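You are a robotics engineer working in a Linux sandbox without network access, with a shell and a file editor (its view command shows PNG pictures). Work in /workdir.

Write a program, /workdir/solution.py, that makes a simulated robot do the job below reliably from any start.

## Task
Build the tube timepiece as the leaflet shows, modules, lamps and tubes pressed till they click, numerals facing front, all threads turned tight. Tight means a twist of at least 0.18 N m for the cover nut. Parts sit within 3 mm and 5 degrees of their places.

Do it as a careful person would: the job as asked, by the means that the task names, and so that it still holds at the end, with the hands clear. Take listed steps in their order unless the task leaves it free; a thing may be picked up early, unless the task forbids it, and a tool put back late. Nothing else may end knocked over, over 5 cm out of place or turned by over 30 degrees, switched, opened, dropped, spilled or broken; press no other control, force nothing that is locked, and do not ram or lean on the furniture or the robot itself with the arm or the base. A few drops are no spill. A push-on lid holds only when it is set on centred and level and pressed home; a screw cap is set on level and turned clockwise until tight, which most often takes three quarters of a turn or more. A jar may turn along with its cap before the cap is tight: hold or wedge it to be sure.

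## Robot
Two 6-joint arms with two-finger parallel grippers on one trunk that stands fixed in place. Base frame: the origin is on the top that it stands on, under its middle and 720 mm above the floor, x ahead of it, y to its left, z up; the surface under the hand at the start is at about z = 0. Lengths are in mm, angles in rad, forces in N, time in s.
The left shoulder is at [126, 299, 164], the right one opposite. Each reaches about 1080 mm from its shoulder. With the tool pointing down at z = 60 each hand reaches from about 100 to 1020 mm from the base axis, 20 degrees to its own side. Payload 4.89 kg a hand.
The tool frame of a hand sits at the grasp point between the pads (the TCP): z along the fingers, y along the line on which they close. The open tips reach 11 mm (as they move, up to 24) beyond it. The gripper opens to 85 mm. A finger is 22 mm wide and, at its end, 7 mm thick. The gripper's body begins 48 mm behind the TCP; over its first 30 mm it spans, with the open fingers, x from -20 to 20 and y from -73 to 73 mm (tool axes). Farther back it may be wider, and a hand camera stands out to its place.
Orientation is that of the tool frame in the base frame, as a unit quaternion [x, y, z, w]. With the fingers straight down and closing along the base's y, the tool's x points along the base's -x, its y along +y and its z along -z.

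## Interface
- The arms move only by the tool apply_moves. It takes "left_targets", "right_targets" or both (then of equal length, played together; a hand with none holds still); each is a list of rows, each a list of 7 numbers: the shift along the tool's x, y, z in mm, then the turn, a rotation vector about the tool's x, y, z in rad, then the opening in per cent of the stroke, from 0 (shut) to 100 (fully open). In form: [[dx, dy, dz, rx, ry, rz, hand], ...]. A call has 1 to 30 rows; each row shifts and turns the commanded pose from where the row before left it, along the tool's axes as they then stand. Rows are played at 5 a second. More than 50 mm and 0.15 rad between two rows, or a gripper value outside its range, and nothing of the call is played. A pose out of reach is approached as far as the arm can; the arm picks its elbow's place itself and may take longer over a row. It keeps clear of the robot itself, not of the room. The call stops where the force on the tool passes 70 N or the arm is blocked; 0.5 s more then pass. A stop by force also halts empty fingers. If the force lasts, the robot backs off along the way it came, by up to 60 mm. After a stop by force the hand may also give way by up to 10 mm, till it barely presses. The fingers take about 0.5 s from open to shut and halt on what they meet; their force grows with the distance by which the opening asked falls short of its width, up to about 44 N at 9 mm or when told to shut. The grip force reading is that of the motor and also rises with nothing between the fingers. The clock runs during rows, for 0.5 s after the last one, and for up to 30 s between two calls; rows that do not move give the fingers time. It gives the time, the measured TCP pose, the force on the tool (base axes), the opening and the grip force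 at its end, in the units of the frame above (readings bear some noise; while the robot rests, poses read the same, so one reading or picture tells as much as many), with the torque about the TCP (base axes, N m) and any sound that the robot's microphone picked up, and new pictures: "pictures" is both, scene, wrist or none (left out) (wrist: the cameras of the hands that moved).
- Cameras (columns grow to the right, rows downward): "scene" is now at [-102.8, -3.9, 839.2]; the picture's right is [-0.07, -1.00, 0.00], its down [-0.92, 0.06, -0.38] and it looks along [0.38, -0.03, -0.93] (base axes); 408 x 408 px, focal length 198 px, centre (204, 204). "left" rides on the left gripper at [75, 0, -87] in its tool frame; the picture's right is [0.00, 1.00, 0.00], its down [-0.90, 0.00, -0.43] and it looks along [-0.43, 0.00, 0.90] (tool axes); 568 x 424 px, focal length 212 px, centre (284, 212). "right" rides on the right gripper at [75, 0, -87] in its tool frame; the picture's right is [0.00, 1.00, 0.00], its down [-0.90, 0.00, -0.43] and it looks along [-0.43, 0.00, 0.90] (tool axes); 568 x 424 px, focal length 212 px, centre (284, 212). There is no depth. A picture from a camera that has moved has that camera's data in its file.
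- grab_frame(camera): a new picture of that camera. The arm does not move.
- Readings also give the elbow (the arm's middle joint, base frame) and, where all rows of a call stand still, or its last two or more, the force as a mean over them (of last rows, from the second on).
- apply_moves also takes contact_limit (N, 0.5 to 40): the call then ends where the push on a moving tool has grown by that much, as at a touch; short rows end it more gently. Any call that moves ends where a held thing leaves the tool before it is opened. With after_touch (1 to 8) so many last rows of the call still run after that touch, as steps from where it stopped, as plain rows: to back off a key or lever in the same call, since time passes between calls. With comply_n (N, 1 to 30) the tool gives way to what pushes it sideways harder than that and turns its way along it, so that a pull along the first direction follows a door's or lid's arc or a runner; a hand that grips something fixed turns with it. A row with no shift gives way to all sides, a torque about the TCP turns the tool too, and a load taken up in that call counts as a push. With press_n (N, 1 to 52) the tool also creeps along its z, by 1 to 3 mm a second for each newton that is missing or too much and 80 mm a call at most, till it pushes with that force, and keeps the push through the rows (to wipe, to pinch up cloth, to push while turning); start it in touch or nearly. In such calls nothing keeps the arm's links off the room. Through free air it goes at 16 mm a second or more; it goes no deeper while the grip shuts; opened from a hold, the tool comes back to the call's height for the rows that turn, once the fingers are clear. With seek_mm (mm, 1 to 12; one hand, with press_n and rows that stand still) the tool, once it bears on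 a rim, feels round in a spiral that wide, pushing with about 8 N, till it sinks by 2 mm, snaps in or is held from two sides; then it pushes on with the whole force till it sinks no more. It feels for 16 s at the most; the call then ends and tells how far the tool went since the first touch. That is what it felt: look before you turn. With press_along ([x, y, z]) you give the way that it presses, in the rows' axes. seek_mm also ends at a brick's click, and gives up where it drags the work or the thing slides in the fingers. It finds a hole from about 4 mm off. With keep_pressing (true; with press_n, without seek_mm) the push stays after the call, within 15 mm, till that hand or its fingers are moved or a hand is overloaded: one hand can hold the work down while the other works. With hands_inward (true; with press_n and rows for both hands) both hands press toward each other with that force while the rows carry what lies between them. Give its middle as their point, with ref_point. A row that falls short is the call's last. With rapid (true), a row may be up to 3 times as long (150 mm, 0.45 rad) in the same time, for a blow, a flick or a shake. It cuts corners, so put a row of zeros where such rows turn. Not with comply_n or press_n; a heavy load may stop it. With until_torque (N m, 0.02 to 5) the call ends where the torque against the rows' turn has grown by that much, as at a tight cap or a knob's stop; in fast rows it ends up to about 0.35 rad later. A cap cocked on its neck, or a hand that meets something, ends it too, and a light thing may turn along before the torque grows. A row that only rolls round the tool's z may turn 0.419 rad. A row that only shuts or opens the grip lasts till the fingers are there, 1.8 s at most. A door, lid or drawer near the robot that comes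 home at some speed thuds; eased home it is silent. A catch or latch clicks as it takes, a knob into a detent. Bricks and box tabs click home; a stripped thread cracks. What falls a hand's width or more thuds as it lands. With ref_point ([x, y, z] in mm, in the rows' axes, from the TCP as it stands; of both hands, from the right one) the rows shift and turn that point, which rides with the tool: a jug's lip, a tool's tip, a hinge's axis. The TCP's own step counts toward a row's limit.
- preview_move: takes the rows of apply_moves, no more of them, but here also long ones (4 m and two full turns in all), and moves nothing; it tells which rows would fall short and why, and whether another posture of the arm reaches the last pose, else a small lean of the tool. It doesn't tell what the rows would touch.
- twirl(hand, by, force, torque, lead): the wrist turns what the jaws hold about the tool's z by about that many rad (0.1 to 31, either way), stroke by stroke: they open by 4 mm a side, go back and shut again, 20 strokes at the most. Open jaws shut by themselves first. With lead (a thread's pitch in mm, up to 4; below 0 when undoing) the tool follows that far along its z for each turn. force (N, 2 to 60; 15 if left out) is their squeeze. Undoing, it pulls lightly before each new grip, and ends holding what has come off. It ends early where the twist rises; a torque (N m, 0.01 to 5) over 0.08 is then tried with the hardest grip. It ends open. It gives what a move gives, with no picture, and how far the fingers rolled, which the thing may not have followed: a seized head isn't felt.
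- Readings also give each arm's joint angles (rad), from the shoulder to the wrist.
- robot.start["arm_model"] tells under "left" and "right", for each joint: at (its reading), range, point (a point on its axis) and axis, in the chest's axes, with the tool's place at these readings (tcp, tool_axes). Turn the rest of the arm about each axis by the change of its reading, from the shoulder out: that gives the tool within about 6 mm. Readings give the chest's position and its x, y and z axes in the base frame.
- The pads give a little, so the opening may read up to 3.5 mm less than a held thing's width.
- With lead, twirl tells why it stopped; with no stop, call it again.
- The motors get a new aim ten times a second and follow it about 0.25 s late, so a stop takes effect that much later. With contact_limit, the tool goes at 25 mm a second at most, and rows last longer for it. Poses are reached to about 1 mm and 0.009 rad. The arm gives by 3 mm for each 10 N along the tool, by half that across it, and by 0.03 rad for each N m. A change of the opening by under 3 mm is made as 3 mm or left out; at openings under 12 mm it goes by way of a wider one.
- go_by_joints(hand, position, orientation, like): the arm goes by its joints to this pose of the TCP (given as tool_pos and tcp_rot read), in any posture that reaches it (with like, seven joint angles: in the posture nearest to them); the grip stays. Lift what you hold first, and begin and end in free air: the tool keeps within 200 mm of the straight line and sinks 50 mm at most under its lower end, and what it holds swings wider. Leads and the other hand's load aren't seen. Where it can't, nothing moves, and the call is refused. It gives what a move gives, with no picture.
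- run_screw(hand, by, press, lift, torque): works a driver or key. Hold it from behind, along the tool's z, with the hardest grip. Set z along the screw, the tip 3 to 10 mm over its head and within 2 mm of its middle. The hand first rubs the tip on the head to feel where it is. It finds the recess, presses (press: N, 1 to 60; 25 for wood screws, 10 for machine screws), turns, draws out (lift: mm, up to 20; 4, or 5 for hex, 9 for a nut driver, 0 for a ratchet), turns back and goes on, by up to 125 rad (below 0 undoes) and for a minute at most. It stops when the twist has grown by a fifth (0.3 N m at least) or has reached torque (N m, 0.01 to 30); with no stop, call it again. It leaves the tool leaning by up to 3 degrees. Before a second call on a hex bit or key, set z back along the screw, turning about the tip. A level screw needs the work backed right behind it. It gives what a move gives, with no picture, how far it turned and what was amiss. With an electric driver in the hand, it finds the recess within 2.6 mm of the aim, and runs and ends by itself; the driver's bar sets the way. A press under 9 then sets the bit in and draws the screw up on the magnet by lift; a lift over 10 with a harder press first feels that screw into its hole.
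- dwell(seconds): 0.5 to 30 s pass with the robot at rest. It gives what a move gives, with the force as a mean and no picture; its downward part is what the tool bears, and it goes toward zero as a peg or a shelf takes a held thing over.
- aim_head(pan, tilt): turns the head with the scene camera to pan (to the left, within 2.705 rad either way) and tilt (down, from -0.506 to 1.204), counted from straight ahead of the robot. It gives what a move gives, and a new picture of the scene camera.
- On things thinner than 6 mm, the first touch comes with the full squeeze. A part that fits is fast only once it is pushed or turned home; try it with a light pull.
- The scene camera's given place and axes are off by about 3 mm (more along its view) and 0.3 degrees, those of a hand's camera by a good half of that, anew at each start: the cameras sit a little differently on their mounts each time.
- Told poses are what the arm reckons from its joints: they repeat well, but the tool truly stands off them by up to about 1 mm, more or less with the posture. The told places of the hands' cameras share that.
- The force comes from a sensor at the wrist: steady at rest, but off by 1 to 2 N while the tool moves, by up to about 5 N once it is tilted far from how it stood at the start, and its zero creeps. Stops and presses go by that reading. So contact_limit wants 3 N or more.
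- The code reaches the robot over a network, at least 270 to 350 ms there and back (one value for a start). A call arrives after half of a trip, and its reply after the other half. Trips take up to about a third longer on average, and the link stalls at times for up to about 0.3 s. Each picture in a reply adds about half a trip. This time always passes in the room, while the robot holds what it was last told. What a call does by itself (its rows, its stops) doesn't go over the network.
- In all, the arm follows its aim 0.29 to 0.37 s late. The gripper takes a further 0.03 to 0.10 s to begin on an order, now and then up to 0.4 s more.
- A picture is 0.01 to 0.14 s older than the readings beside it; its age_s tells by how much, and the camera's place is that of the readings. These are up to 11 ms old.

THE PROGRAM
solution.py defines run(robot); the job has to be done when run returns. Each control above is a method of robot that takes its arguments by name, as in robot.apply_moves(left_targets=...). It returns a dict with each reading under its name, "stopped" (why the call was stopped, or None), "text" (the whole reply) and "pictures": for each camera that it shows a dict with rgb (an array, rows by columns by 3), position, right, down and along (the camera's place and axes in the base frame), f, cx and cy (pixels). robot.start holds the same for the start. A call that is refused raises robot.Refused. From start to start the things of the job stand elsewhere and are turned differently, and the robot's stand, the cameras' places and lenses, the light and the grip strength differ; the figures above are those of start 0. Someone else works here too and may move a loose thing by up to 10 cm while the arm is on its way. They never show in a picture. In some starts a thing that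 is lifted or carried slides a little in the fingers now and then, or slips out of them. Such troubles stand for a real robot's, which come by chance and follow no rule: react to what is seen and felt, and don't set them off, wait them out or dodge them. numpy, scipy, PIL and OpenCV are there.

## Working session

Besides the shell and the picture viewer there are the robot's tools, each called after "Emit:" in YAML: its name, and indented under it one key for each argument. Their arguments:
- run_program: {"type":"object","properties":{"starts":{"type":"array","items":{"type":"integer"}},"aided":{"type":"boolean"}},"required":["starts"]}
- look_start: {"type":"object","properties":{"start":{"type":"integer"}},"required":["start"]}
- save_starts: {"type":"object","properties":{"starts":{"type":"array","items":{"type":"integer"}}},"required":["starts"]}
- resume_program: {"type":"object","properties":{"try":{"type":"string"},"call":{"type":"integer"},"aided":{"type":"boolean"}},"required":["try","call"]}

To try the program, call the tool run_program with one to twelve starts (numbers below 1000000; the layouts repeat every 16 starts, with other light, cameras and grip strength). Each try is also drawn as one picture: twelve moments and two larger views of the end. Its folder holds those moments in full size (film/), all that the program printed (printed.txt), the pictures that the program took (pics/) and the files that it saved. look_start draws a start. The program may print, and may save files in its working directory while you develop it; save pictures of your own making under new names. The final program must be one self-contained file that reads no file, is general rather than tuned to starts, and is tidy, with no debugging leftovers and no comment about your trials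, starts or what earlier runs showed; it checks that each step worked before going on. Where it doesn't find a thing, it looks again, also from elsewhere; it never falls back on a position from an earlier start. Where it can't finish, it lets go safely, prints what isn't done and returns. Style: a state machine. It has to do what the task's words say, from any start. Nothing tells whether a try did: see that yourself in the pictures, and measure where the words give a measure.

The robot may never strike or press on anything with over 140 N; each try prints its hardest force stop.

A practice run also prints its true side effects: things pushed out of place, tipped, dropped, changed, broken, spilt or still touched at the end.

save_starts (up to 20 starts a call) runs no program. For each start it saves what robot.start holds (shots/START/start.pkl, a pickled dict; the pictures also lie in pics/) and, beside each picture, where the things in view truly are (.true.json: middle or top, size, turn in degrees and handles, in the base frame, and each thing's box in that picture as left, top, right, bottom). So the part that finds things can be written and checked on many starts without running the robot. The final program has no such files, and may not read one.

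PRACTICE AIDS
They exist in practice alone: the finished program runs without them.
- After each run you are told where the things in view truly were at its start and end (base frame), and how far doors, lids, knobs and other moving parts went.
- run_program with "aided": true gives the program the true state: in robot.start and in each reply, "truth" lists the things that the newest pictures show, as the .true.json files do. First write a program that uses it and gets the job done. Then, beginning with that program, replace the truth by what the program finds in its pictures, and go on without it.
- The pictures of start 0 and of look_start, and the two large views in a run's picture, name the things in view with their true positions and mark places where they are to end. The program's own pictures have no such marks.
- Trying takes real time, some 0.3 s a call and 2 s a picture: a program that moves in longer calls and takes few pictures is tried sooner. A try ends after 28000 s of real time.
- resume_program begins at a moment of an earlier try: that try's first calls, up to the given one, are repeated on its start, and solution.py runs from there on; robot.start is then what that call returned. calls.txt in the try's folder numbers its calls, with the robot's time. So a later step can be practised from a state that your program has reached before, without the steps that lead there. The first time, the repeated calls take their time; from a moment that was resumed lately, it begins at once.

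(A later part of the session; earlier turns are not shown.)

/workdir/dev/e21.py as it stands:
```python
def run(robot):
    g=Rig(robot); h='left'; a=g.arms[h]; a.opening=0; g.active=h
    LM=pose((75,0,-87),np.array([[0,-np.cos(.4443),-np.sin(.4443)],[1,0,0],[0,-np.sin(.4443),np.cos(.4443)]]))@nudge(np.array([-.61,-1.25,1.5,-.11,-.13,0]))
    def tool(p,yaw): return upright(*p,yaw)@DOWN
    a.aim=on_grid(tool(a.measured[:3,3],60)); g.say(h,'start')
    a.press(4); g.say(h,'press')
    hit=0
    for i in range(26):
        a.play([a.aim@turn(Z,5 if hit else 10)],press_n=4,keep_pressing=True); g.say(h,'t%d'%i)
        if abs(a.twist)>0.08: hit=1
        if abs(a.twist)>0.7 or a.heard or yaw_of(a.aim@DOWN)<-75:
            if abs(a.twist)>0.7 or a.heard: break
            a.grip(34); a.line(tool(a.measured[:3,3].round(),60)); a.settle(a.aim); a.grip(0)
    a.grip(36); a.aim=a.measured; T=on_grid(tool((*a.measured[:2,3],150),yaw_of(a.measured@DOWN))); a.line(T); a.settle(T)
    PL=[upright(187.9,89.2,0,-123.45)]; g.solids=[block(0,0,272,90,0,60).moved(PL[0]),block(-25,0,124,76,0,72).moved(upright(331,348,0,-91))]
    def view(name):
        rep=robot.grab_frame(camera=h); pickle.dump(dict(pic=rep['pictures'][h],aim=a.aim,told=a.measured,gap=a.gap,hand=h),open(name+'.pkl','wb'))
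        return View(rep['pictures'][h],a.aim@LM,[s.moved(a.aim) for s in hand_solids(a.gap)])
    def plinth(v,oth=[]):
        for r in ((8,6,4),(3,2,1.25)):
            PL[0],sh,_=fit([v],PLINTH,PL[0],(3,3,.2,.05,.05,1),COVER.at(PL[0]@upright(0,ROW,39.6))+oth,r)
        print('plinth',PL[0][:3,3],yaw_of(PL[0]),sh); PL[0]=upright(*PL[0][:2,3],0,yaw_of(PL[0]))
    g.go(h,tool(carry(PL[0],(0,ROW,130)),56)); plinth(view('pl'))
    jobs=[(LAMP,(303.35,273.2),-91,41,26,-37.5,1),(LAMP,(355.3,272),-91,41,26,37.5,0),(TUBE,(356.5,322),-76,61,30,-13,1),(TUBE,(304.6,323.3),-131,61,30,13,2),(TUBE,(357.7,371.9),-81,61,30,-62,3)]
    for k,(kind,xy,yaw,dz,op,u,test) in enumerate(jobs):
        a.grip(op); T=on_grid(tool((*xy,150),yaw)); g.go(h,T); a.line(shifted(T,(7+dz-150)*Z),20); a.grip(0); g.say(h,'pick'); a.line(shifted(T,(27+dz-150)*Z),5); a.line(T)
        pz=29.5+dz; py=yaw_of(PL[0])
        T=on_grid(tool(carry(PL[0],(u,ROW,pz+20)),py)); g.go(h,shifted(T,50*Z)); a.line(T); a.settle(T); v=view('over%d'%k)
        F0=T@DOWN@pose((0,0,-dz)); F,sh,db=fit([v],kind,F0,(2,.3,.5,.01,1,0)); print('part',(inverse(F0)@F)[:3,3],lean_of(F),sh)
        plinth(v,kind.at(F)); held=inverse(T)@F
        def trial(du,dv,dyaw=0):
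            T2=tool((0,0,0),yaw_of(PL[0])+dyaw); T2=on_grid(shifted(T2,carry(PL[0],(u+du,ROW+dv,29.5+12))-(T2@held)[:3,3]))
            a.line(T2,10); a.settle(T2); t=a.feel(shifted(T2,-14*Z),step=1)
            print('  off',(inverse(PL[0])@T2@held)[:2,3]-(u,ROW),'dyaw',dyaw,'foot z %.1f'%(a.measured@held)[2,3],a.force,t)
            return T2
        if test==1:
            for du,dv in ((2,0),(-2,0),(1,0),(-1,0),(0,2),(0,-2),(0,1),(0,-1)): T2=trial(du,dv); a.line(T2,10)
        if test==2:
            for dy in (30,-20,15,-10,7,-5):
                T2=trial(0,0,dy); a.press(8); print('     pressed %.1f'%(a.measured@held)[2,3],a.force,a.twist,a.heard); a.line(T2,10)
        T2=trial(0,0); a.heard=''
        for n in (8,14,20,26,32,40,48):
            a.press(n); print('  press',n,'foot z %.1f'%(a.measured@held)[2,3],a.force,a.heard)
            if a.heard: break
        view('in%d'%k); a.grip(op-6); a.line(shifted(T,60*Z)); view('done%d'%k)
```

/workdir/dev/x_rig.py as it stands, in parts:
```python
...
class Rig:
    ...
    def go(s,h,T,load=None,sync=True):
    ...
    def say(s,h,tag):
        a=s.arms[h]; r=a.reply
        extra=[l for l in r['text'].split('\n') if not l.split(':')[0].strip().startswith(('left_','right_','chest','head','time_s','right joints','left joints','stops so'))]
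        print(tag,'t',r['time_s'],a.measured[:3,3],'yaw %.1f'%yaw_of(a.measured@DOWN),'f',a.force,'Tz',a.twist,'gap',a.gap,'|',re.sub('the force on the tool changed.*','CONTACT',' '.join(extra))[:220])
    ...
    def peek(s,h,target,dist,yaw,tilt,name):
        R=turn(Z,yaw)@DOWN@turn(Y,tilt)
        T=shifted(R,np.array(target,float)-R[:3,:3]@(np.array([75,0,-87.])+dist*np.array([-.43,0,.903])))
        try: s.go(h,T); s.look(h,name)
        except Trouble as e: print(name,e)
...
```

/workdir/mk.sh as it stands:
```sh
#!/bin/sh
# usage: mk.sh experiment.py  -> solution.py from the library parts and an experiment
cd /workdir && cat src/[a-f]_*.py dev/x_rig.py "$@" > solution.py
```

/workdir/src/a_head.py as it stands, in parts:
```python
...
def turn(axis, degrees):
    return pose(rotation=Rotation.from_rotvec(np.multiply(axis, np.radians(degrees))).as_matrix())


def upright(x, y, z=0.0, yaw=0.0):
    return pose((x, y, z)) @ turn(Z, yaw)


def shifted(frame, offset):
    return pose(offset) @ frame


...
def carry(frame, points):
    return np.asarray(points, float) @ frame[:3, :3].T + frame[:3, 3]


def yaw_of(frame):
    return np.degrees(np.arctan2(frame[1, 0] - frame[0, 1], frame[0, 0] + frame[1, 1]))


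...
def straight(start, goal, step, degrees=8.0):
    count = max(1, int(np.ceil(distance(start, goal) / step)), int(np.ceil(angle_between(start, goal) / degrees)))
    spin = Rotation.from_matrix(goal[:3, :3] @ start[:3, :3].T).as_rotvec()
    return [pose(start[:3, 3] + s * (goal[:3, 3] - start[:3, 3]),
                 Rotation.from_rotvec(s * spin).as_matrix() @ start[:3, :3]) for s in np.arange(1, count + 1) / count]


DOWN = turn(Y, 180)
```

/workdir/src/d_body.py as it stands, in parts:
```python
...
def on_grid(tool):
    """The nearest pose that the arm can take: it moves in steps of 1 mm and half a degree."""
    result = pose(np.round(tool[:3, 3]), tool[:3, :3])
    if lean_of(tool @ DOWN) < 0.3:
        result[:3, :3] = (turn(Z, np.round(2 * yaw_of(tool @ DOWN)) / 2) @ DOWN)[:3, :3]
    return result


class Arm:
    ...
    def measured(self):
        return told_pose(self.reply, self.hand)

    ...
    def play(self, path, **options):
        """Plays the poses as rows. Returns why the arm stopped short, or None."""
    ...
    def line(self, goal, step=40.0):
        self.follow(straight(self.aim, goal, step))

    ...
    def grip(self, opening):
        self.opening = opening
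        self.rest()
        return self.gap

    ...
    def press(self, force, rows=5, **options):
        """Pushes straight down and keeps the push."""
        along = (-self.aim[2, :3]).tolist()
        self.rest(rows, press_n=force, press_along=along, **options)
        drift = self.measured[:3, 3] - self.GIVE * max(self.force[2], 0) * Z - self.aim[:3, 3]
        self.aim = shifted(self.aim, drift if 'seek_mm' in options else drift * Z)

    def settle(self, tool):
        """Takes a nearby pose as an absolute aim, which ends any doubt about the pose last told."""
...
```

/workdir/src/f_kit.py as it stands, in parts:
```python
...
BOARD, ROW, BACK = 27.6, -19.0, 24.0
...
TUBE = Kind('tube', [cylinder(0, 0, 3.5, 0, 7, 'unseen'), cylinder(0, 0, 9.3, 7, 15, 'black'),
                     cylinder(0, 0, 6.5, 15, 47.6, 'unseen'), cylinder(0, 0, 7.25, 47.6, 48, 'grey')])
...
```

Emit:
resume_program:
  try: "028_start0"
  call: 169

```text
start 0: the program ran to its end; ended at 742 s after 245 calls; force stops 0; side effects: none; picture: runs/029_start0/film.png
truly, at the start (base frame, mm): clock plinth middle [188.0, 87.0, 26.0], turned -124.0 degrees; cover spacer middle [312.0, -278.0, 6.0], turned 169.0 degrees; clock cover middle [374.0, 40.0, 14.0], turned -92.0 degrees; controller module middle [405.0, -255.0, 16.0], turned -92.0 degrees; timekeeper module middle [408.0, -178.0, 16.0], turned -92.0 degrees; cover nut middle [310.0, -215.0, 8.0], turned 75.0 degrees; digit tube middle [307.0, 423.0, 39.0], turned -91.0 degrees; digit tube middle [359.0, 422.0, 39.0], turned -56.0 degrees; digit tube middle [306.0, 373.0, 39.0], turned -111.0 degrees; digit tube middle [358.0, 372.0, 39.0], turned -81.0 degrees; digit tube middle [305.0, 323.0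, 39.0], turned -131.0 degrees; digit tube middle [357.0, 322.0, 39.0], turned -76.0 degrees; dot lamp middle [304.0, 273.0, 29.0], turned -91.0 degrees; dot lamp middle [356.0, 272.0, 29.0], turned -91.0 degrees; leaflet middle [539.0, -50.0, 133.0], turned -90.0 degrees; cover rest middle [374.0, 40.0, 6.0], turned -92.0 degrees
truly, at the end (base frame, mm): clock plinth middle [187.0, 88.0, 26.0], turned -124.0 degrees; clock cover middle [172.0, 99.0, 42.0], turned -124.0 degrees; supply module middle [257.0, -478.0, 10.0], turned 91.0 degrees; controller module middle [405.0, -255.0, 16.0], turned -92.0 degrees; timekeeper module middle [408.0, -178.0, 16.0], turned -92.0 degrees; cover nut middle [104.0, -1.0, 51.0], turned -28.0 degrees; cover nut middle [232.0, 163.0, 52.0], turned -151.0 degrees; digit tube middle [206.0, 151.0, 62.0], turned -124.0 degrees; digit tube middle [164.0, 88.0, 63.0], turned -125.0 degrees; digit tube middle [178.0, 110.0, 62.0], turned -124.0 degrees; dot lamp middle [192.0, 130.0, 52.0], turned -124.0 degrees; dot lamp middle [150.0, 68.0, 52.0], turned -124.0 degrees; cover rest middle [374.0, 40.0, 6.0], turned -92.0 degrees; tube holder middle [331.0, 348.0, 7.0], turned -91.0 degrees; leaflet middle [539.0, -50.0, 133.0], turned -90.0 degrees; leaflet middle [541.0, 395.0, 133.0], turned 90.0 degrees
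18.4] snap
pick t 530.2 [355.6 322.2  68.2] yaw -76.2 f [-0.6  0.2  0.5] Tz 0.0 gap 18.0 | 
part [-0.04  0.22 -0.06] 0.12198618701467319 0.5662650602409639
plinth [186.82  88.72   0.03] -123.81388163615811 0.7278582930756844
  off [ 1.58 -0.23] dyaw 0 foot z 37.0 [-0.4  0.5  0.8] True
  off [-2.03 -0.23] dyaw 0 foot z 36.6 [-0.3 -0.2  0.2] True
  off [1.02 0.61] dyaw 0 foot z 35.0 [-0.3  1.1  1.1] True
  off [-1.2   0.32] dyaw 0 foot z 35.0 [-0.9 -0.7 -0.1] True
  off [-0.09  2.27] dyaw 0 foot z 36.3 [-0.6  0.4  1. ] True
  off [ 0.47 -2.17] dyaw 0 foot z 36.9 [-0.2 -0.3  0.8] True
  off [-0.37  0.88] dyaw 0 foot z 31.4 [-0.4  0.3  1. ] True
  off [-0.09 -1.34] dyaw 0 foot z 36.8 [-0.6  0.4  0.7] True
  off [0.19 0.05] dyaw 0 foot z 31.3 [-0.1  0.7  0.8] True
  press 8 foot z 31.2 [-1.2  1.5  6.5] 
  press 14 foot z 30.9 [-2.3  3.6 14.7] 
  press 20 foot z 30.1 [-4.4  5.5 20.6] snap
pick t 616.5 [304.8 322.5  68.3] yaw -130.8 f [-0.8  0.1  0.4] Tz 0.0 gap 18.0 | 
part [0.55 0.29 0.08] 0.9599456601737246 0.3855421686746988
plinth [187.04  88.49  -0.39] -123.80216656594446 0.7032163742690059
  off [-0.28  0.1 ] dyaw 30 foot z 31.4 [-0.9  0.5  0.8] True
     pressed 31.3 [-2.3  1.3  9.2] -0.02 snap
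  off [ 0.01 -0.34] dyaw -20 foot z 35.2 [-0.7  0.2  0.4] True
     pressed 35.2 [-1.7  1.8  6.2] -0.02 snap
  off [-0.15 -0.01] dyaw 15 foot z 31.5 [-1.2  0.7  0.7] True
     pressed 31.4 [-1.8  1.6  6.4] -0.01 snap
  off [-0.02 -0.24] dyaw -10 foot z 35.1 [-0.5  0.   0.6] True
     pressed 35.1 [-1.4  1.4  5.9] -0.02 snap
  off [-0.1  -0.07] dyaw 7 foot z 31.4 [-0.5 -0.2  1. ] True
     pressed 31.3 [-1.8 -1.5  5.9] 0.0 snap
  off [-0.04 -0.19] dyaw -5 foot z 35.2 [-0.6  0.3  0.7] True
     pressed 35.2 [-1.5  1.6  6. ] 0.0 snap
  off [-0.06 -0.14] dyaw 0 foot z 35.1 [-0.6  0.6  0. ] True
  press 8 foot z 35.1 [-1.9  1.9  8.5] 
  press 14 foot z 35.0 [-2.7  3.2 14.4] 
  press 20 foot z 35.0 [-3.3  4.1 19. ] 
  press 26 foot z 34.6 [-3.2  0.9 23.2] 
  press 32 foot z 34.5 [-3.   3.  30.2] 
  press 40 foot z 34.0 [-4.4  1.8 38.1] 
  press 48 foot z 32.3 [-5.8  2.4 45. ] 
pick t 716.1 [358.1 371.7  68.4] yaw -81.1 f [-0.4  0.4  0.4] Tz 0.0 gap 18.0 | 
part [-0.98  0.23  0.03] 0.06636352580358756 0.6024096385542169
plinth [186.79  88.68  -0.15] -123.99699836561884 0.6193853427895981
  off [-0.    0.04] dyaw 0 foot z 31.6 [-0.2  0.1  0.5] True
  press 8 foot z 31.4 [-1.9  1.3  6.3] 
  press 14 foot z 31.3 [-3.8  3.2 15. ] 
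  press 20 foot z 30.4 [-5.2  5.7 18.6] snap
```

```bash
cd /workdir && head -48 runs/029_start0/printed.txt | cut -c1-220;  python3 dev/show.py a runs/029_start0/{over0,in0,over2,in2,over3,in3,done3,over4,done4}.pkl -c 3 -r -s 2.4 -g 0.7 --crop 154,70,414,330
```

```text
start t 350.3 [104.4  -1.1  70.5] yaw 60.0 f [-1.4  1.4  0.2] Tz -0.01 gap 26.5 | 
press t 352.2 [104.5  -1.1  70.5] yaw 60.0 f [-1.2  1.9  2.9] Tz -0.01 gap 26.5 | 
t0 t 353.4 [104.4  -1.1  70.5] yaw 50.1 f [-1.7  2.3  5.7] Tz 0.0 gap 26.5 | 
t1 t 354.6 [104.3  -1.   70.4] yaw 40.2 f [-1.7  2.5  5.5] Tz 0.02 gap 26.5 | 
t2 t 355.8 [104.3  -0.9  70.4] yaw 30.3 f [-1.8  2.6  6.1] Tz 0.03 gap 26.5 | 
t3 t 357.0 [104.3  -0.9  70.4] yaw 20.1 f [-1.3  2.4  5.3] Tz 0.02 gap 26.5 | 
t4 t 358.3 [104.3  -0.8  70.4] yaw 9.9 f [-1.1  1.6  2.6] Tz 0.0 gap 26.5 | 
t5 t 359.4 [104.3  -0.8  70.3] yaw 0.2 f [-4.7  2.2  3.5] Tz 0.01 gap 26.5 | 
t6 t 360.6 [104.3  -0.7  70.3] yaw -9.6 f [-1.4  3.1  5.8] Tz 0.0 gap 26.5 | 
t7 t 361.8 [104.3  -0.6  70.3] yaw -19.8 f [-1.1  1.9  3.1] Tz 0.0 gap 26.5 | 
t8 t 363.0 [104.4  -0.6  70.2] yaw -29.8 f [-1.1  1.9  3. ] Tz 0.0 gap 26.5 | 
t9 t 364.2 [104.8  -0.6  70.5] yaw -39.7 f [-1.   1.1  3.1] Tz 0.02 gap 26.5 | 
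t10 t 365.4 [104.9  -0.6  70.5] yaw -49.8 f [-0.9  2.   2.8] Tz 0.03 gap 26.5 | 
t11 t 366.6 [104.9  -0.5  70.5] yaw -60.1 f [-0.8  1.8  3.4] Tz 0.02 gap 26.5 | 
t12 t 367.8 [105.   -0.5  70.4] yaw -69.9 f [-1.1  2.8  5.5] Tz 0.0 gap 26.5 | 
t13 t 368.9 [105.1  -0.5  70.4] yaw -79.9 f [-0.9  6.1  6.2] Tz 0.02 gap 26.5 | 
t14 t 378.7 [104.8  -1.   69.3] yaw 50.1 f [-1.2  1.4  3.8] Tz 0.01 gap 25.6 | 
t15 t 379.9 [104.8  -1.   69.2] yaw 40.0 f [0.  0.8 2.8] Tz 0.02 gap 25.6 | 
t16 t 381.1 [104.8  -1.1  69.2] yaw 29.9 f [-0.7  2.4  6.4] Tz 0.02 gap 25.6 | 
t17 t 382.3 [104.8  -1.1  69.2] yaw 19.9 f [-0.9  0.1  2.7] Tz 0.02 gap 25.6 | 
t18 t 383.5 [104.8  -1.1  69.2] yaw 10.3 f [-0.8  0.8  5.3] Tz 0.08 gap 25.6 | 
t19 t 384.6 [104.8  -1.1  69.2] yaw 0.3 f [-1.1  2.   5.6] Tz 0.17 gap 25.6 | 
t20 t 385.9 [104.8  -1.2  69.1] yaw -4.6 f [-0.5  1.2  3.8] Tz 0.18 gap 25.6 | 
t21 t 387.1 [104.8  -1.2  69.1] yaw -9.3 f [-1.1  1.3  4.6] Tz 0.25 gap 25.6 | 
t22 t 388.5 [104.8  -1.2  69.1] yaw -14.3 f [-1.   0.8  3. ] Tz 0.25 gap 25.6 | 
t23 t 389.7 [104.8  -1.2  69. ] yaw -19.3 f [-0.5  1.7  4.3] Tz 0.39 gap 25.6 | 
t24 t 390.9 [104.8  -1.2  69. ] yaw -24.2 f [-0.7  1.5  3.6] Tz 0.44 gap 25.2 | 
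t25 t 392.1 [104.8  -1.2  68.9] yaw -29.1 f [-0.4  0.7  2.7] Tz 0.43 gap 25.6 | 
plinth [186.69  88.48  -0.29] -123.54883159801413 0.8440860215053764
pick t 413.1 [302.6 272.9  47.8] yaw -91.2 f [-0.4  0.4  0.5] Tz 0.0 gap 12.1 | 
part [-0.73  0.28  0.01] 0.857486222807585 0.7884615384615384
plinth [186.49  88.67  -0.45] -123.87641991095589 0.7378435517970402
  off [2.17 0.27] dyaw 0 foot z 36.6 [-0.1  0.4  0.7] True
  off [-2.27 -0.3 ] dyaw 0 foot z 36.9 [-1.   0.7  0.8] True
  off [ 1.34 -0.29] dyaw 0 foot z 36.7 [-0.9  0.6  0.1] True
  off [-1.44  0.26] dyaw 0 foot z 35.9 [-0.5  0.1  0.2] True
  off [-0.34  2.2 ] dyaw 0 foot z 36.8 [-0.7  0.8  0.3] True
  off [ 0.23 -2.23] dyaw 0 foot z 36.7 [-0.5  0.7  0.3] True
  off [0.22 1.37] dyaw 0 foot z 34.7 [-0.5  1.1  0.5] True
  off [-0.32 -1.4 ] dyaw 0 foot z 36.5 [-0.7  0.6  0.3] True
  off [-0.05 -0.02] dyaw 0 foot z 31.1 [-0.4  0.2  0.7] True
  press 8 foot z 30.9 [-1.5  1.7  9. ] 
  press 14 foot z 30.8 [-0.8  3.  14.4] 
  press 20 foot z 29.6 [-4.3  5.  18.3] snap
pick t 494.8 [354.6 271.9  48. ] yaw -91.1 f [-0.6  0.3  0.8] Tz 0.0 gap 12.1 | 
part [-0.58  0.22  0.02] 0.8010001760753445 0.7884615384615384
plinth [187.2   88.68  -0.34] -123.76584253347926 0.7604690117252931
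  off [-0.21 -0.21] dyaw 0 foot z 31.4 [-0.5  0.2  1.1] True
```

View /workdir/view/a.png

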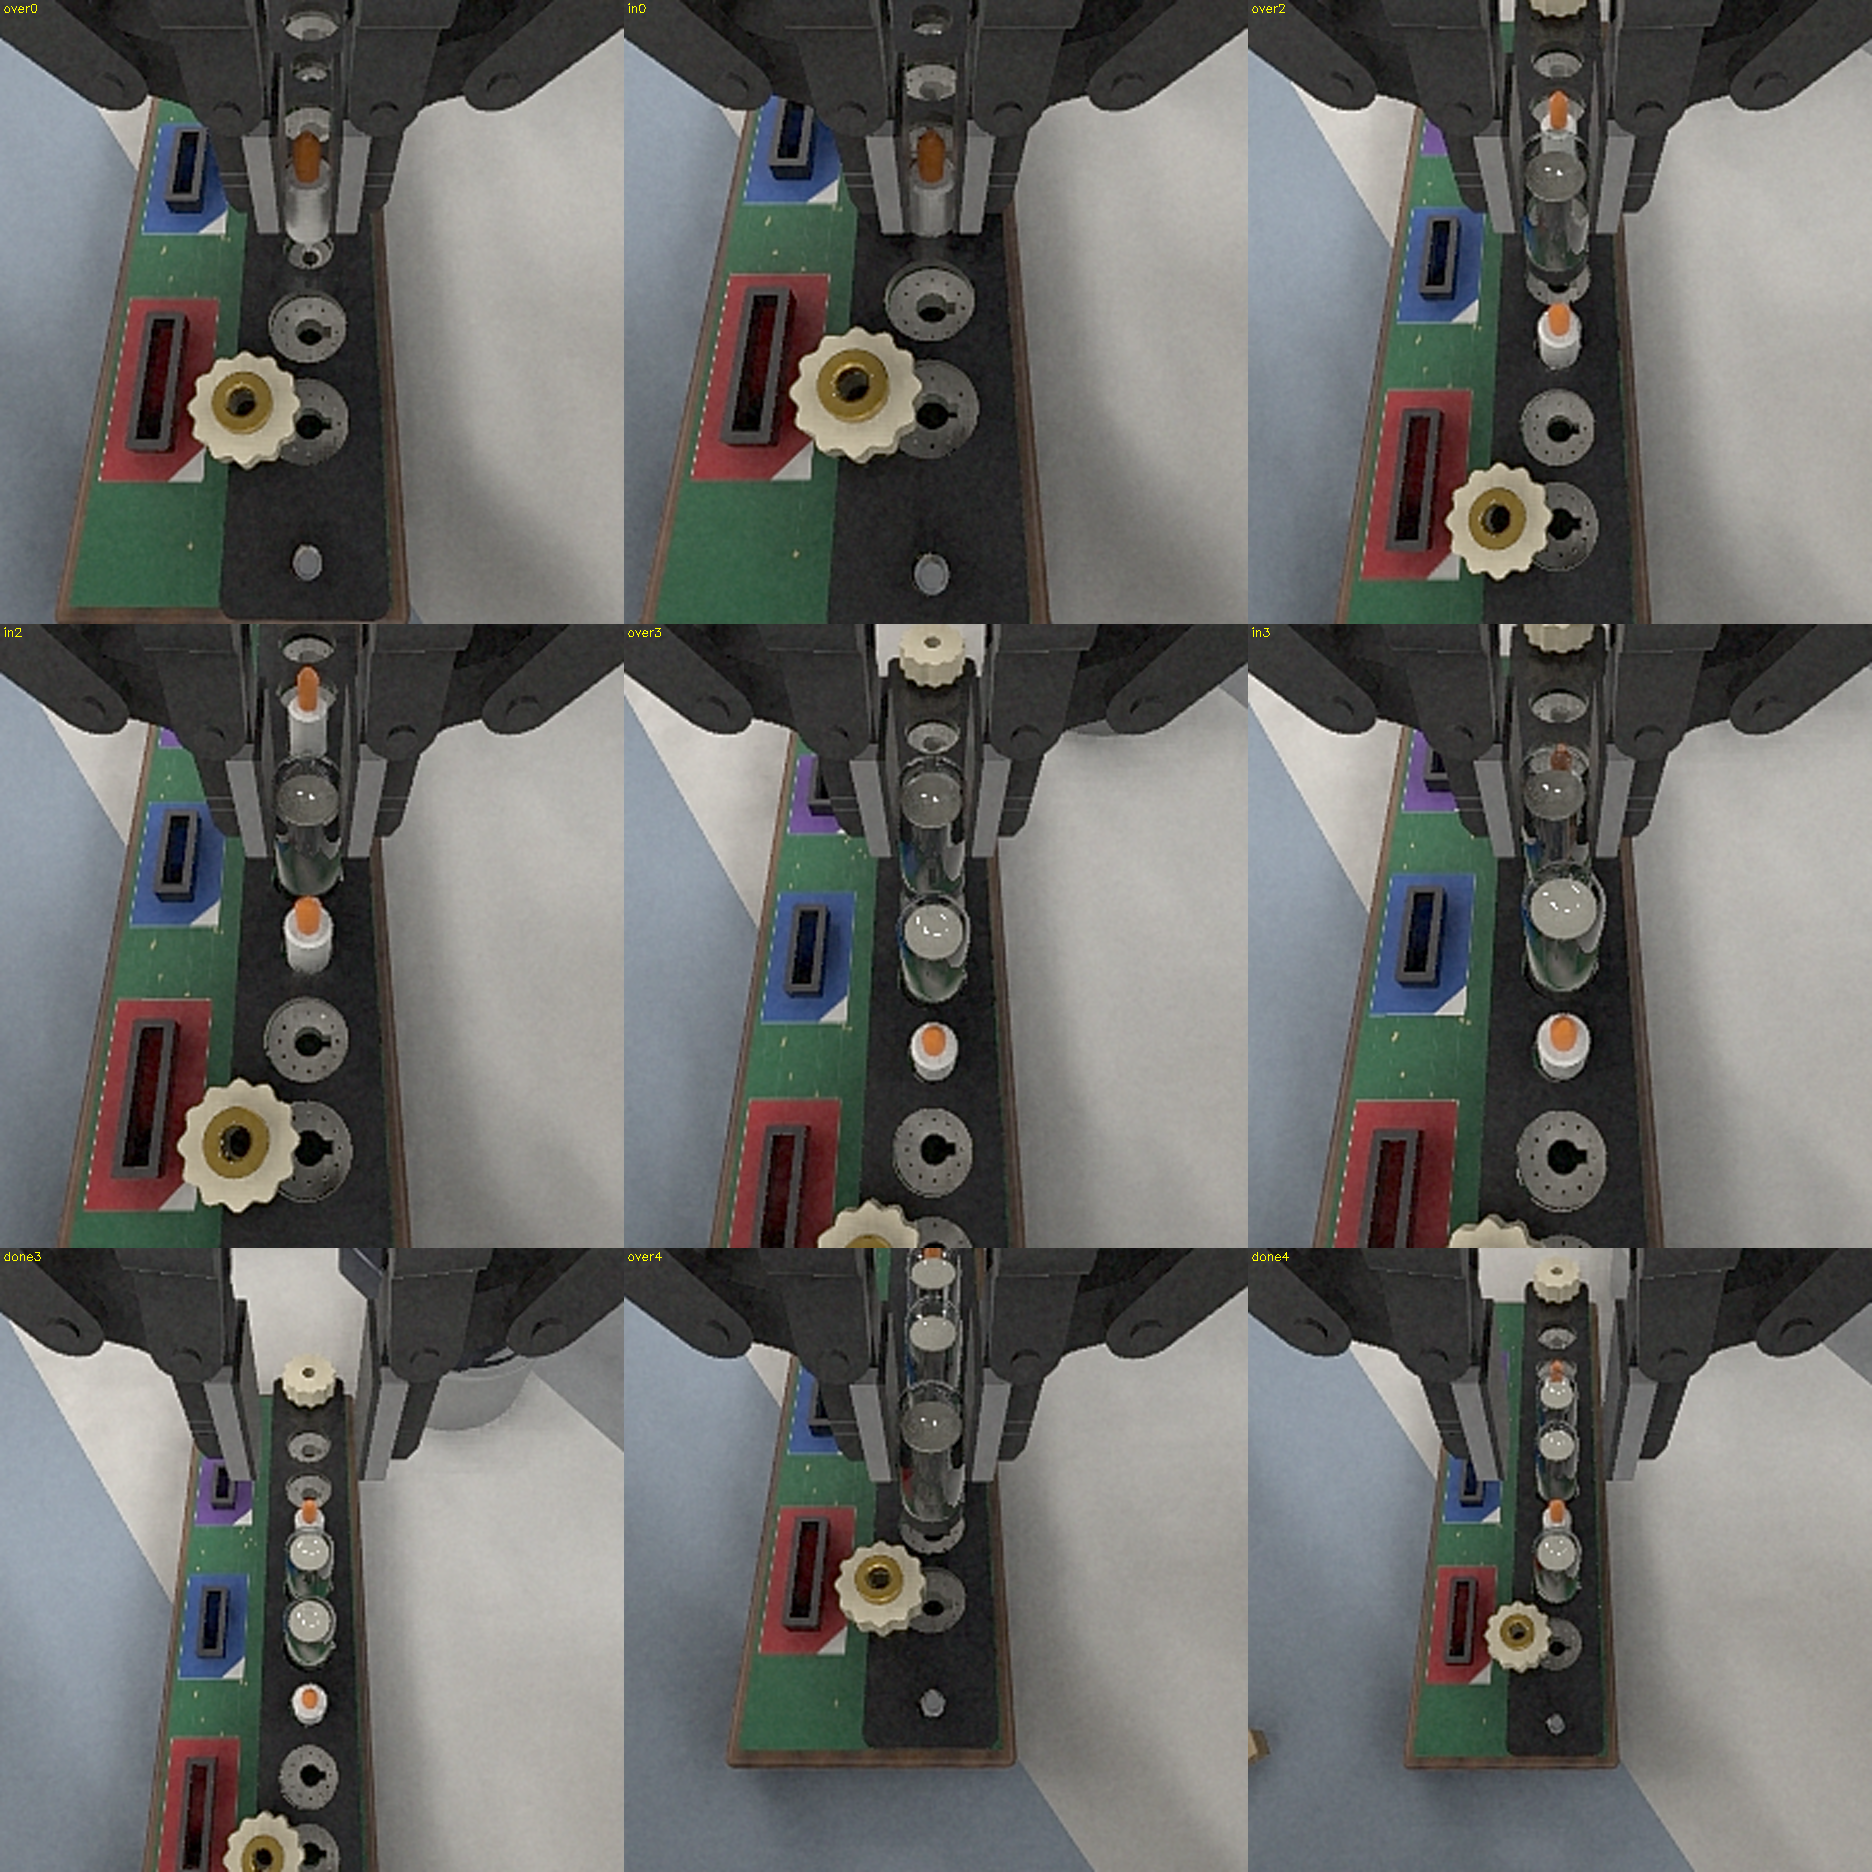

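```bash
cd /workdir && python3 dev/show.py a runs/029_start0/{over2,over3,over4,in2,in3,in4}.pkl -c 6 -r -s 6 -g 0.55 --crop 259,195,309,295
```

```text
(no output)
```

View /workdir/view/a.png

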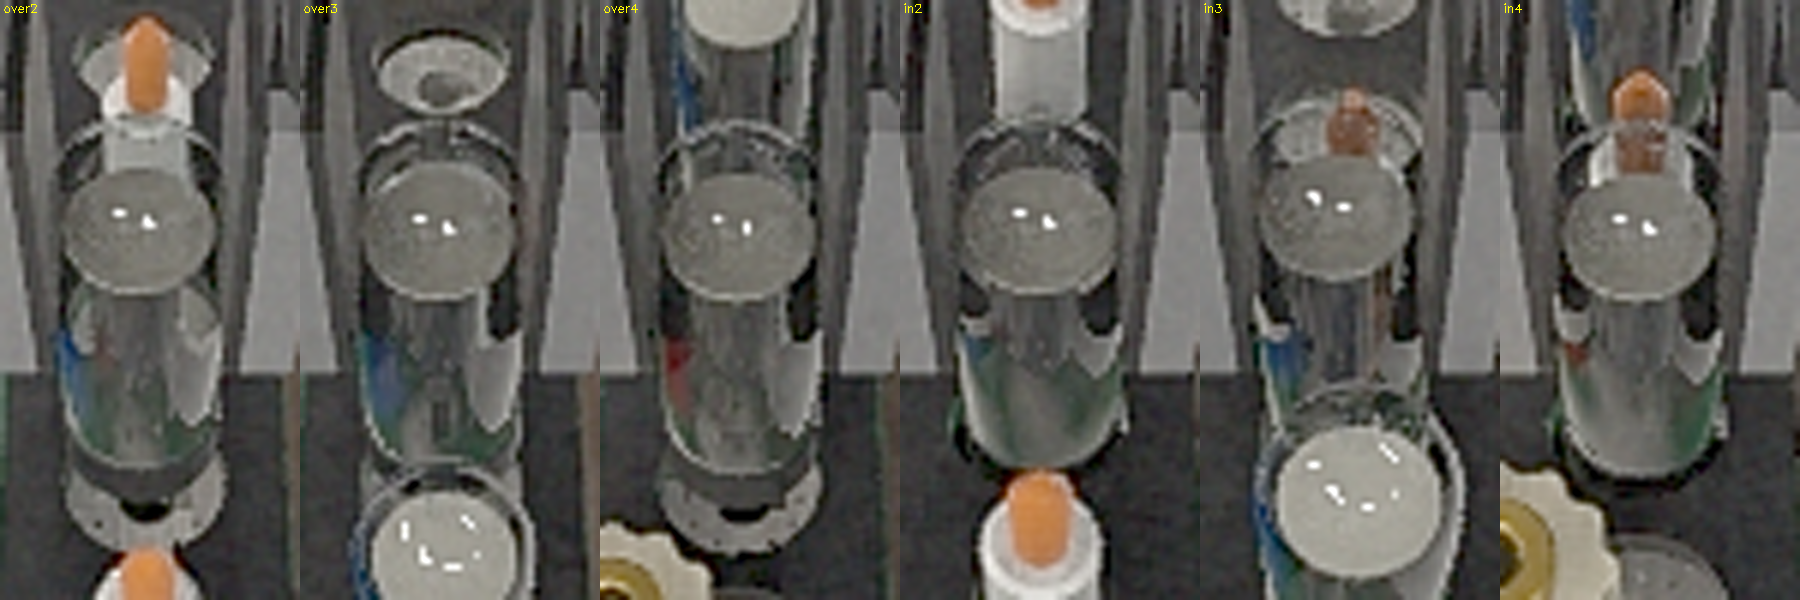

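```bash
cd /workdir && python3 - <<'E'
s=open('dev/e21.py').read()
i=s.index("    a.aim=on_grid(tool(a.measured[:3,3],60))"); j=s.index("    PL=[upright")
s=s[:i]+"    a.opening=24; a.aim=on_grid(tool(a.measured[:3,3],yaw_of(a.measured@DOWN))); a.line(shifted(a.aim,10*Z)); a.settle(a.aim)\n"+s[j:]
s=s.replace("upright(187.9,89.2,0,-123.45)","upright(186.8,88.6,0,-123.9)").replace("272,90,0,60","272,90,0,95").replace("(0,ROW,130)),56","(0,ROW,170)),56")
i=s.index("    jobs="); j=s.index("    for k,(kind")
s=s[:i]+"    jobs=[(TUBE,(305.7,373.2),-111,61,30,62,1),(TUBE,(307,423.2),-91,61,30,88,2)]\n"+s[j:]
s=s.replace("tool((*xy,150),yaw)","tool((*xy,170),yaw)").replace("dz-150","dz-170").replace("shifted(T,50*Z)","shifted(T,65*Z)")
i=s.index("        if test==1:"); j=s.index("        for n in (8,14")
s=s[:i]+"""        if test==1:
            for dy in (0,8,-8,14,-14,0,20,-20,0,30,-30,0): T2=trial(0,0,dy); a.line(T2,10)
            view('after%d'%k); T2=trial(0,0,9)
        if test==2:
            T2=trial(0,0,-35)
            for i in range(9):
                a.play([a.aim@turn(Z,-2.5*j) for j in (1,2)],press_n=4,keep_pressing=True); print('   yaw',yaw_of(a.aim@DOWN)-yaw_of(PL[0]),'foot %.1f'%(a.measured@held)[2,3],a.force,a.twist)
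                if (a.measured@held)[2,3]<33: break
            a.press(5,rows=8)
        a.heard=''
"""+s[j:]
open('dev/e22.py','w').write(s)
E
./mk.sh dev/e22.py; tail -2 runs/029_start0/calls.txt
```

```text
413 741.7 s apply_moves
414 742.1 s grab_frame
```

Emit:
resume_program:
  try: "029_start0"
  call: 414

```text
start 0: the program ran to its end; ended at 926 s after 105 calls; force stops 0; side effects: none; picture: runs/030_start0/film.png
truly, at the start (base frame, mm): clock plinth middle [188.0, 87.0, 26.0], turned -124.0 degrees; cover spacer middle [312.0, -278.0, 6.0], turned 169.0 degrees; clock cover middle [374.0, 40.0, 14.0], turned -92.0 degrees; controller module middle [405.0, -255.0, 16.0], turned -92.0 degrees; timekeeper module middle [408.0, -178.0, 16.0], turned -92.0 degrees; cover nut middle [310.0, -215.0, 8.0], turned 75.0 degrees; digit tube middle [307.0, 423.0, 39.0], turned -91.0 degrees; digit tube middle [359.0, 422.0, 39.0], turned -56.0 degrees; digit tube middle [306.0, 373.0, 39.0], turned -111.0 degrees; digit tube middle [358.0, 372.0, 39.0], turned -81.0 degrees; digit tube middle [305.0, 323.0, 39.0], turned -131.0 degrees; digit tube middle [357.0, 322.0, 39.0], turned -76.0 degrees; dot lamp middle [304.0, 273.0, 29.0], turned -91.0 degrees; dot lamp middle [356.0, 272.0, 29.0], turned -91.0 degrees; leaflet middle [539.0, -50.0, 133.0], turned -90.0 degrees; cover rest middle [374.0, 40.0, 6.0], turned -92.0 degrees
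truly, at the end (base frame, mm): clock plinth middle [187.0, 89.0, 26.0], turned -124.0 degrees; clock cover middle [171.0, 99.0, 42.0], turned -124.0 degrees; supply module middle [257.0, -478.0, 10.0], turned 91.0 degrees; controller module middle [405.0, -255.0, 16.0], turned -92.0 degrees; timekeeper module middle [408.0, -178.0, 16.0], turned -92.0 degrees; cover nut middle [104.0, 0.0, 51.0], turned -28.0 degrees; digit tube middle [122.0, 26.0, 62.0], turned -129.0 degrees; digit tube middle [136.0, 48.0, 62.0], turned -116.0 degrees; digit tube middle [205.0, 151.0, 62.0], turned -133.0 degrees; digit tube middle [164.0, 88.0, 63.0], turned -124.0 degrees; digit tube middle [178.0, 110.0, 62.0], turned -124.0 degrees; dot lamp middle [192.0, 130.0, 52.0], turned -124.0 degrees; dot lamp middle [150.0, 68.0, 52.0], turned -124.0 degrees; cover rest middle [374.0, 40.0, 6.0], turned -92.0 degrees; tube holder middle [331.0, 348.0, 7.0], turned -91.0 degrees; leaflet middle [539.0, -50.0, 133.0], turned -90.0 degrees
plinth [186.74  89.5    0.3 ] -123.59578645091256 0.6343085106382979
pick t 763.6 [305.9 373.   67.9] yaw -111.2 f [-0.4  0.3  0.2] Tz -0.01 gap 18.0 | 
part [-0.36  0.21  0.03] 0.03717688204356259 0.6265060240963856
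plinth [187.02  88.81  -0.12] -123.89804298929825 0.6015151515151516
  off [-0.02 -0.38] dyaw 0 foot z 34.9 [-0.1  0.8  0. ] True
  off [-0.05 -0.43] dyaw 8 foot z 31.3 [ 0.1 -0.2  0.8] True
  off [ 0.01 -0.33] dyaw -8 foot z 31.2 [-0.2  0.3  0.4] True
  off [-0.06 -0.47] dyaw 14 foot z 33.5 [0.  0.8 0.3] True
  off [ 0.04 -0.3 ] dyaw -14 foot z 33.8 [-0.2  0.3  0.4] True
  off [-0.02 -0.38] dyaw 0 foot z 31.4 [-0.5  0.  -0.1] True
  off [-0.07 -0.52] dyaw 20 foot z 34.8 [-0.4  0.8  0.7] True
  off [ 0.07 -0.27] dyaw -20 foot z 34.7 [-0.1  0.2  0.5] True
  off [-0.02 -0.38] dyaw 0 foot z 31.2 [-0.2 -0.1  0.5] True
  off [-0.08 -0.59] dyaw 30 foot z 34.8 [-0.3  0.  -0.1] True
  off [ 0.13 -0.23] dyaw -30 foot z 34.8 [-0.4  0.1  0.4] True
  off [-0.02 -0.38] dyaw 0 foot z 31.3 [0.1 0.2 0.8] True
  off [-0.05 -0.44] dyaw 9 foot z 31.2 [-0.4  0.4  1.1] True
  press 8 foot z 31.0 [-0.8  1.9  6.2] 
  press 14 foot z 30.9 [-2.   3.3 14.6] 
  press 20 foot z 30.1 [-3.   5.6 20.7] snap
pick t 886.6 [307.3 423.   67.9] yaw -91.1 f [-0.3  0.2  0.7] Tz 0.02 gap 18.0 | 
part [0.09 0.23 0.05] 0.45221975972448314 0.3614457831325301
plinth [186.09  88.92  -0.82] -123.75107380094576 0.5211505922165821
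  off [-0.14 -0.58] dyaw -35 foot z 34.9 [-0.3  0.   0.5] True
   yaw -30.24892619905424 foot 34.8 [-0.2  1.4  6.1] -0.01
   yaw -25.24892619905424 foot 34.8 [ 0.6 -0.3  3. ] -0.01
   yaw -20.24892619905424 foot 34.8 [-0.1 -0.3  3. ] -0.01
   yaw -15.248926199054239 foot 34.8 [-0.1  0.7  3.2] -0.01
   yaw -10.248926199054239 foot 33.5 [-0.1 -0.5  0.2] -0.01
   yaw -5.248926199054267 foot 31.0 [-0.4  0.4  4.6] -0.01
  press 8 foot z 31.0 [-0.1  1.1  8.3] 
  press 14 foot z 30.9 [ 0.9  0.6 13. ] 
  press 20 foot z 29.9 [-2.8  5.4 19.7] snap
```

View /workdir/runs/030_start0/film.png

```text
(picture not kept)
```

```bash
cd /workdir && ls runs/030_start0 && python3 dev/show.py a runs/029_start0/done4.pkl runs/030_start0/{pl,over0,done0,over1,done1}.pkl -c 3 -r -s 2.2 -g 0.7 --crop 154,40,414,330
```

```text
after0.pkl
calls.txt
done0.pkl
done1.pkl
film
film.png
in0.pkl
in1.pkl
over0.pkl
over1.pkl
pics
pl.pkl
printed.txt
solution.py
```

View /workdir/view/a.png

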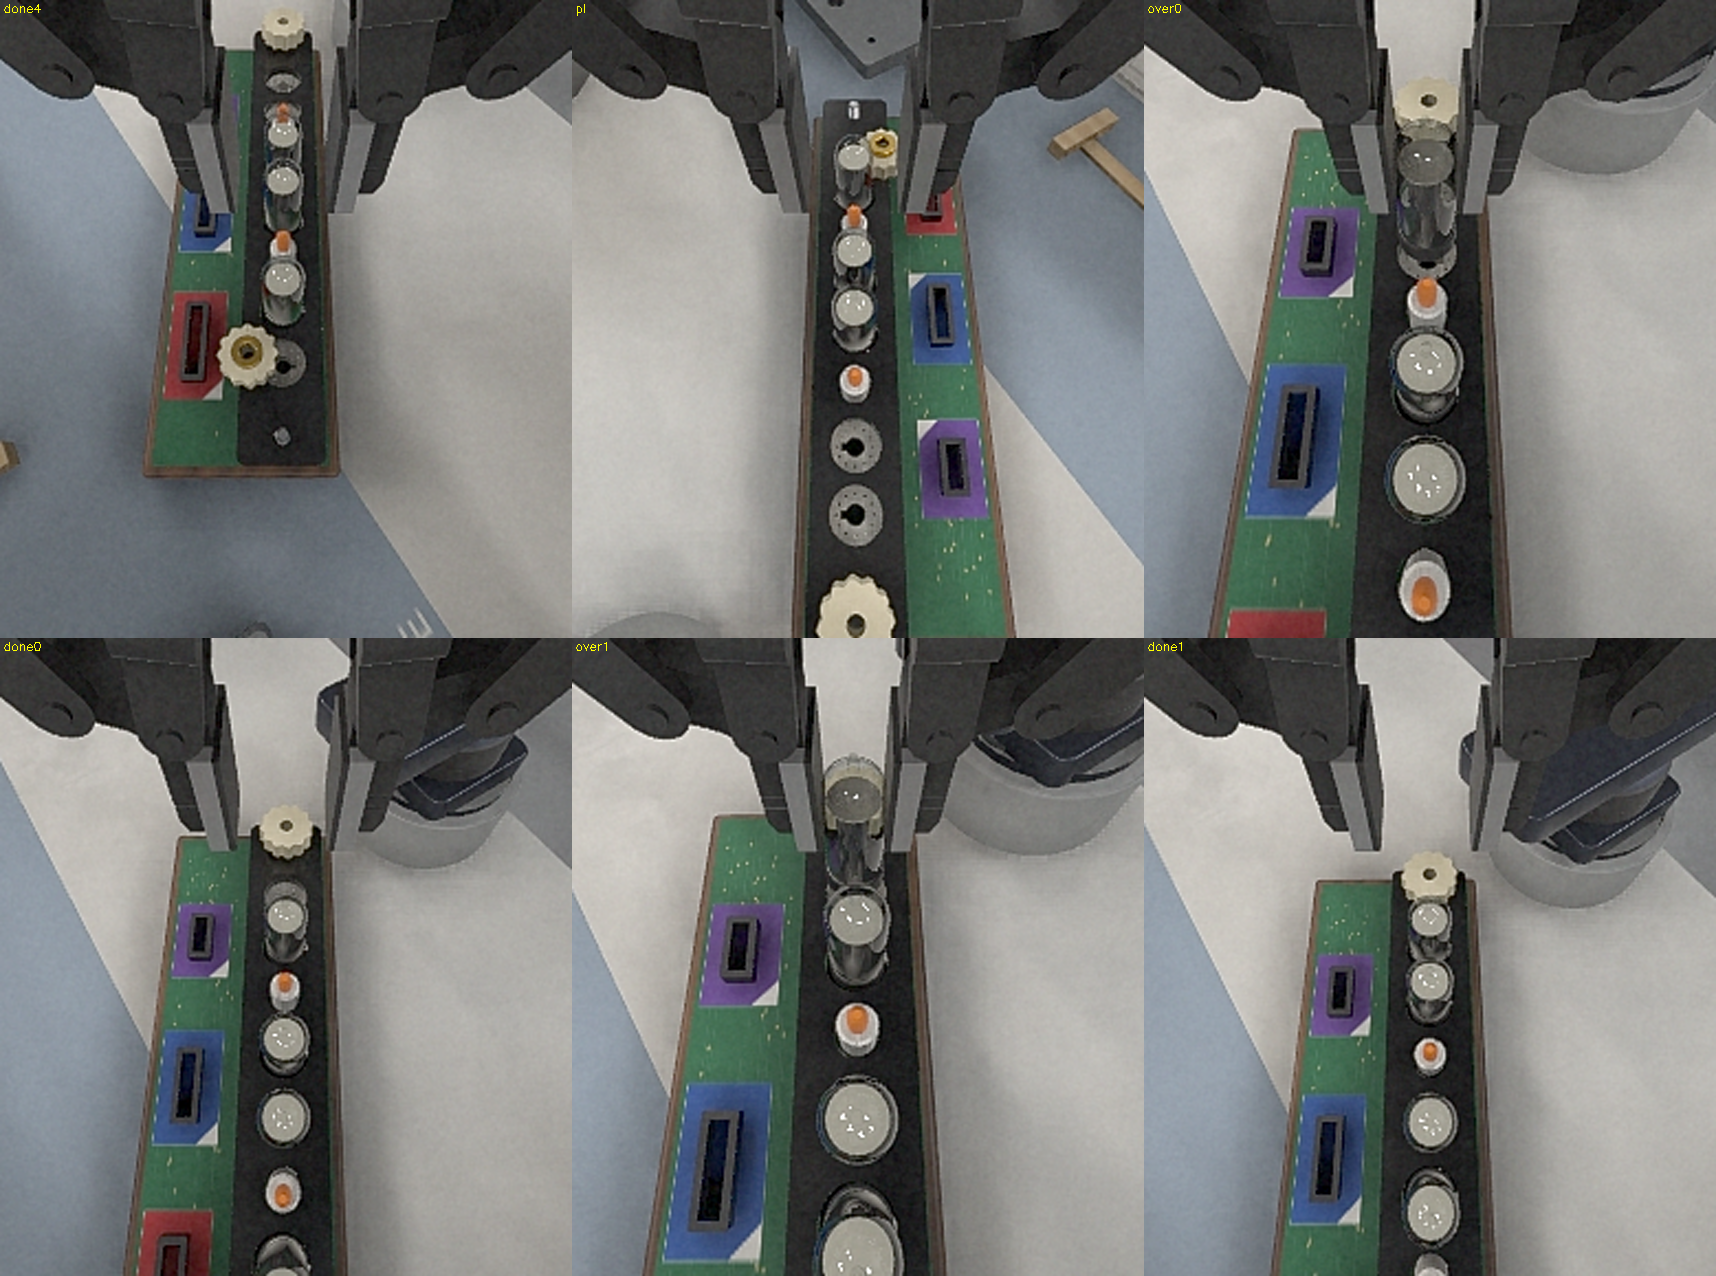

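```bash
cd /workdir && python3 - <<'E'
s=open('dev/e22.py').read()
i=s.index("    g.go(h,tool(carry(PL[0],(0,ROW,170)),56))")
s=s[:i]+"""    a.grip(28)
    for u in (13,62):
        T=on_grid(tool(carry(PL[0],(u,ROW,140)),-124)); g.go(h,T); plinth(view('p%d'%u))
        T=on_grid(tool(carry(PL[0],(u,ROW,140)),-124)); a.line(T); a.settle(T); a.line(shifted(T,-49*Z),15); a.grip(0); g.say(h,'grip')
        B=a.aim
        for sign in (1,-1):
            for i in range(1,10):
                a.play([B@turn(Z,sign*2*i)]*3); print(' ',sign*2*i,'%.1f'%(yaw_of(a.measured@DOWN)+124),a.twist,a.force)
                if abs(a.twist)>0.12: break
            a.line(B)
        ends=[]
        for sign in (1,-1,1,-1):
            st=a.play(straight(a.aim,B@turn(Z,sign*22),5,1.0),until_torque=0.06); ends.append(yaw_of(a.measured@DOWN)); print('until',sign,'%.1f'%(ends[-1]+124),a.twist,st)
        T2=on_grid(tool(B[:3,3],np.mean(ends))); a.line(T2); a.settle(T2); g.say(h,'mid')
        if u==13: a.press(24); g.say(h,'press')
        a.grip(26); a.line(T)
    for u in (-40,60): g.peek(h,carry(PL[0],(u,ROW,60)),150,-124+90,-30,'front%d'%u)
"""
open('dev/e23.py','w').write(s)
E
./mk.sh dev/e23.py; tail -1 runs/030_start0/calls.txt
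```

```text
519 926.0 s grab_frame
```

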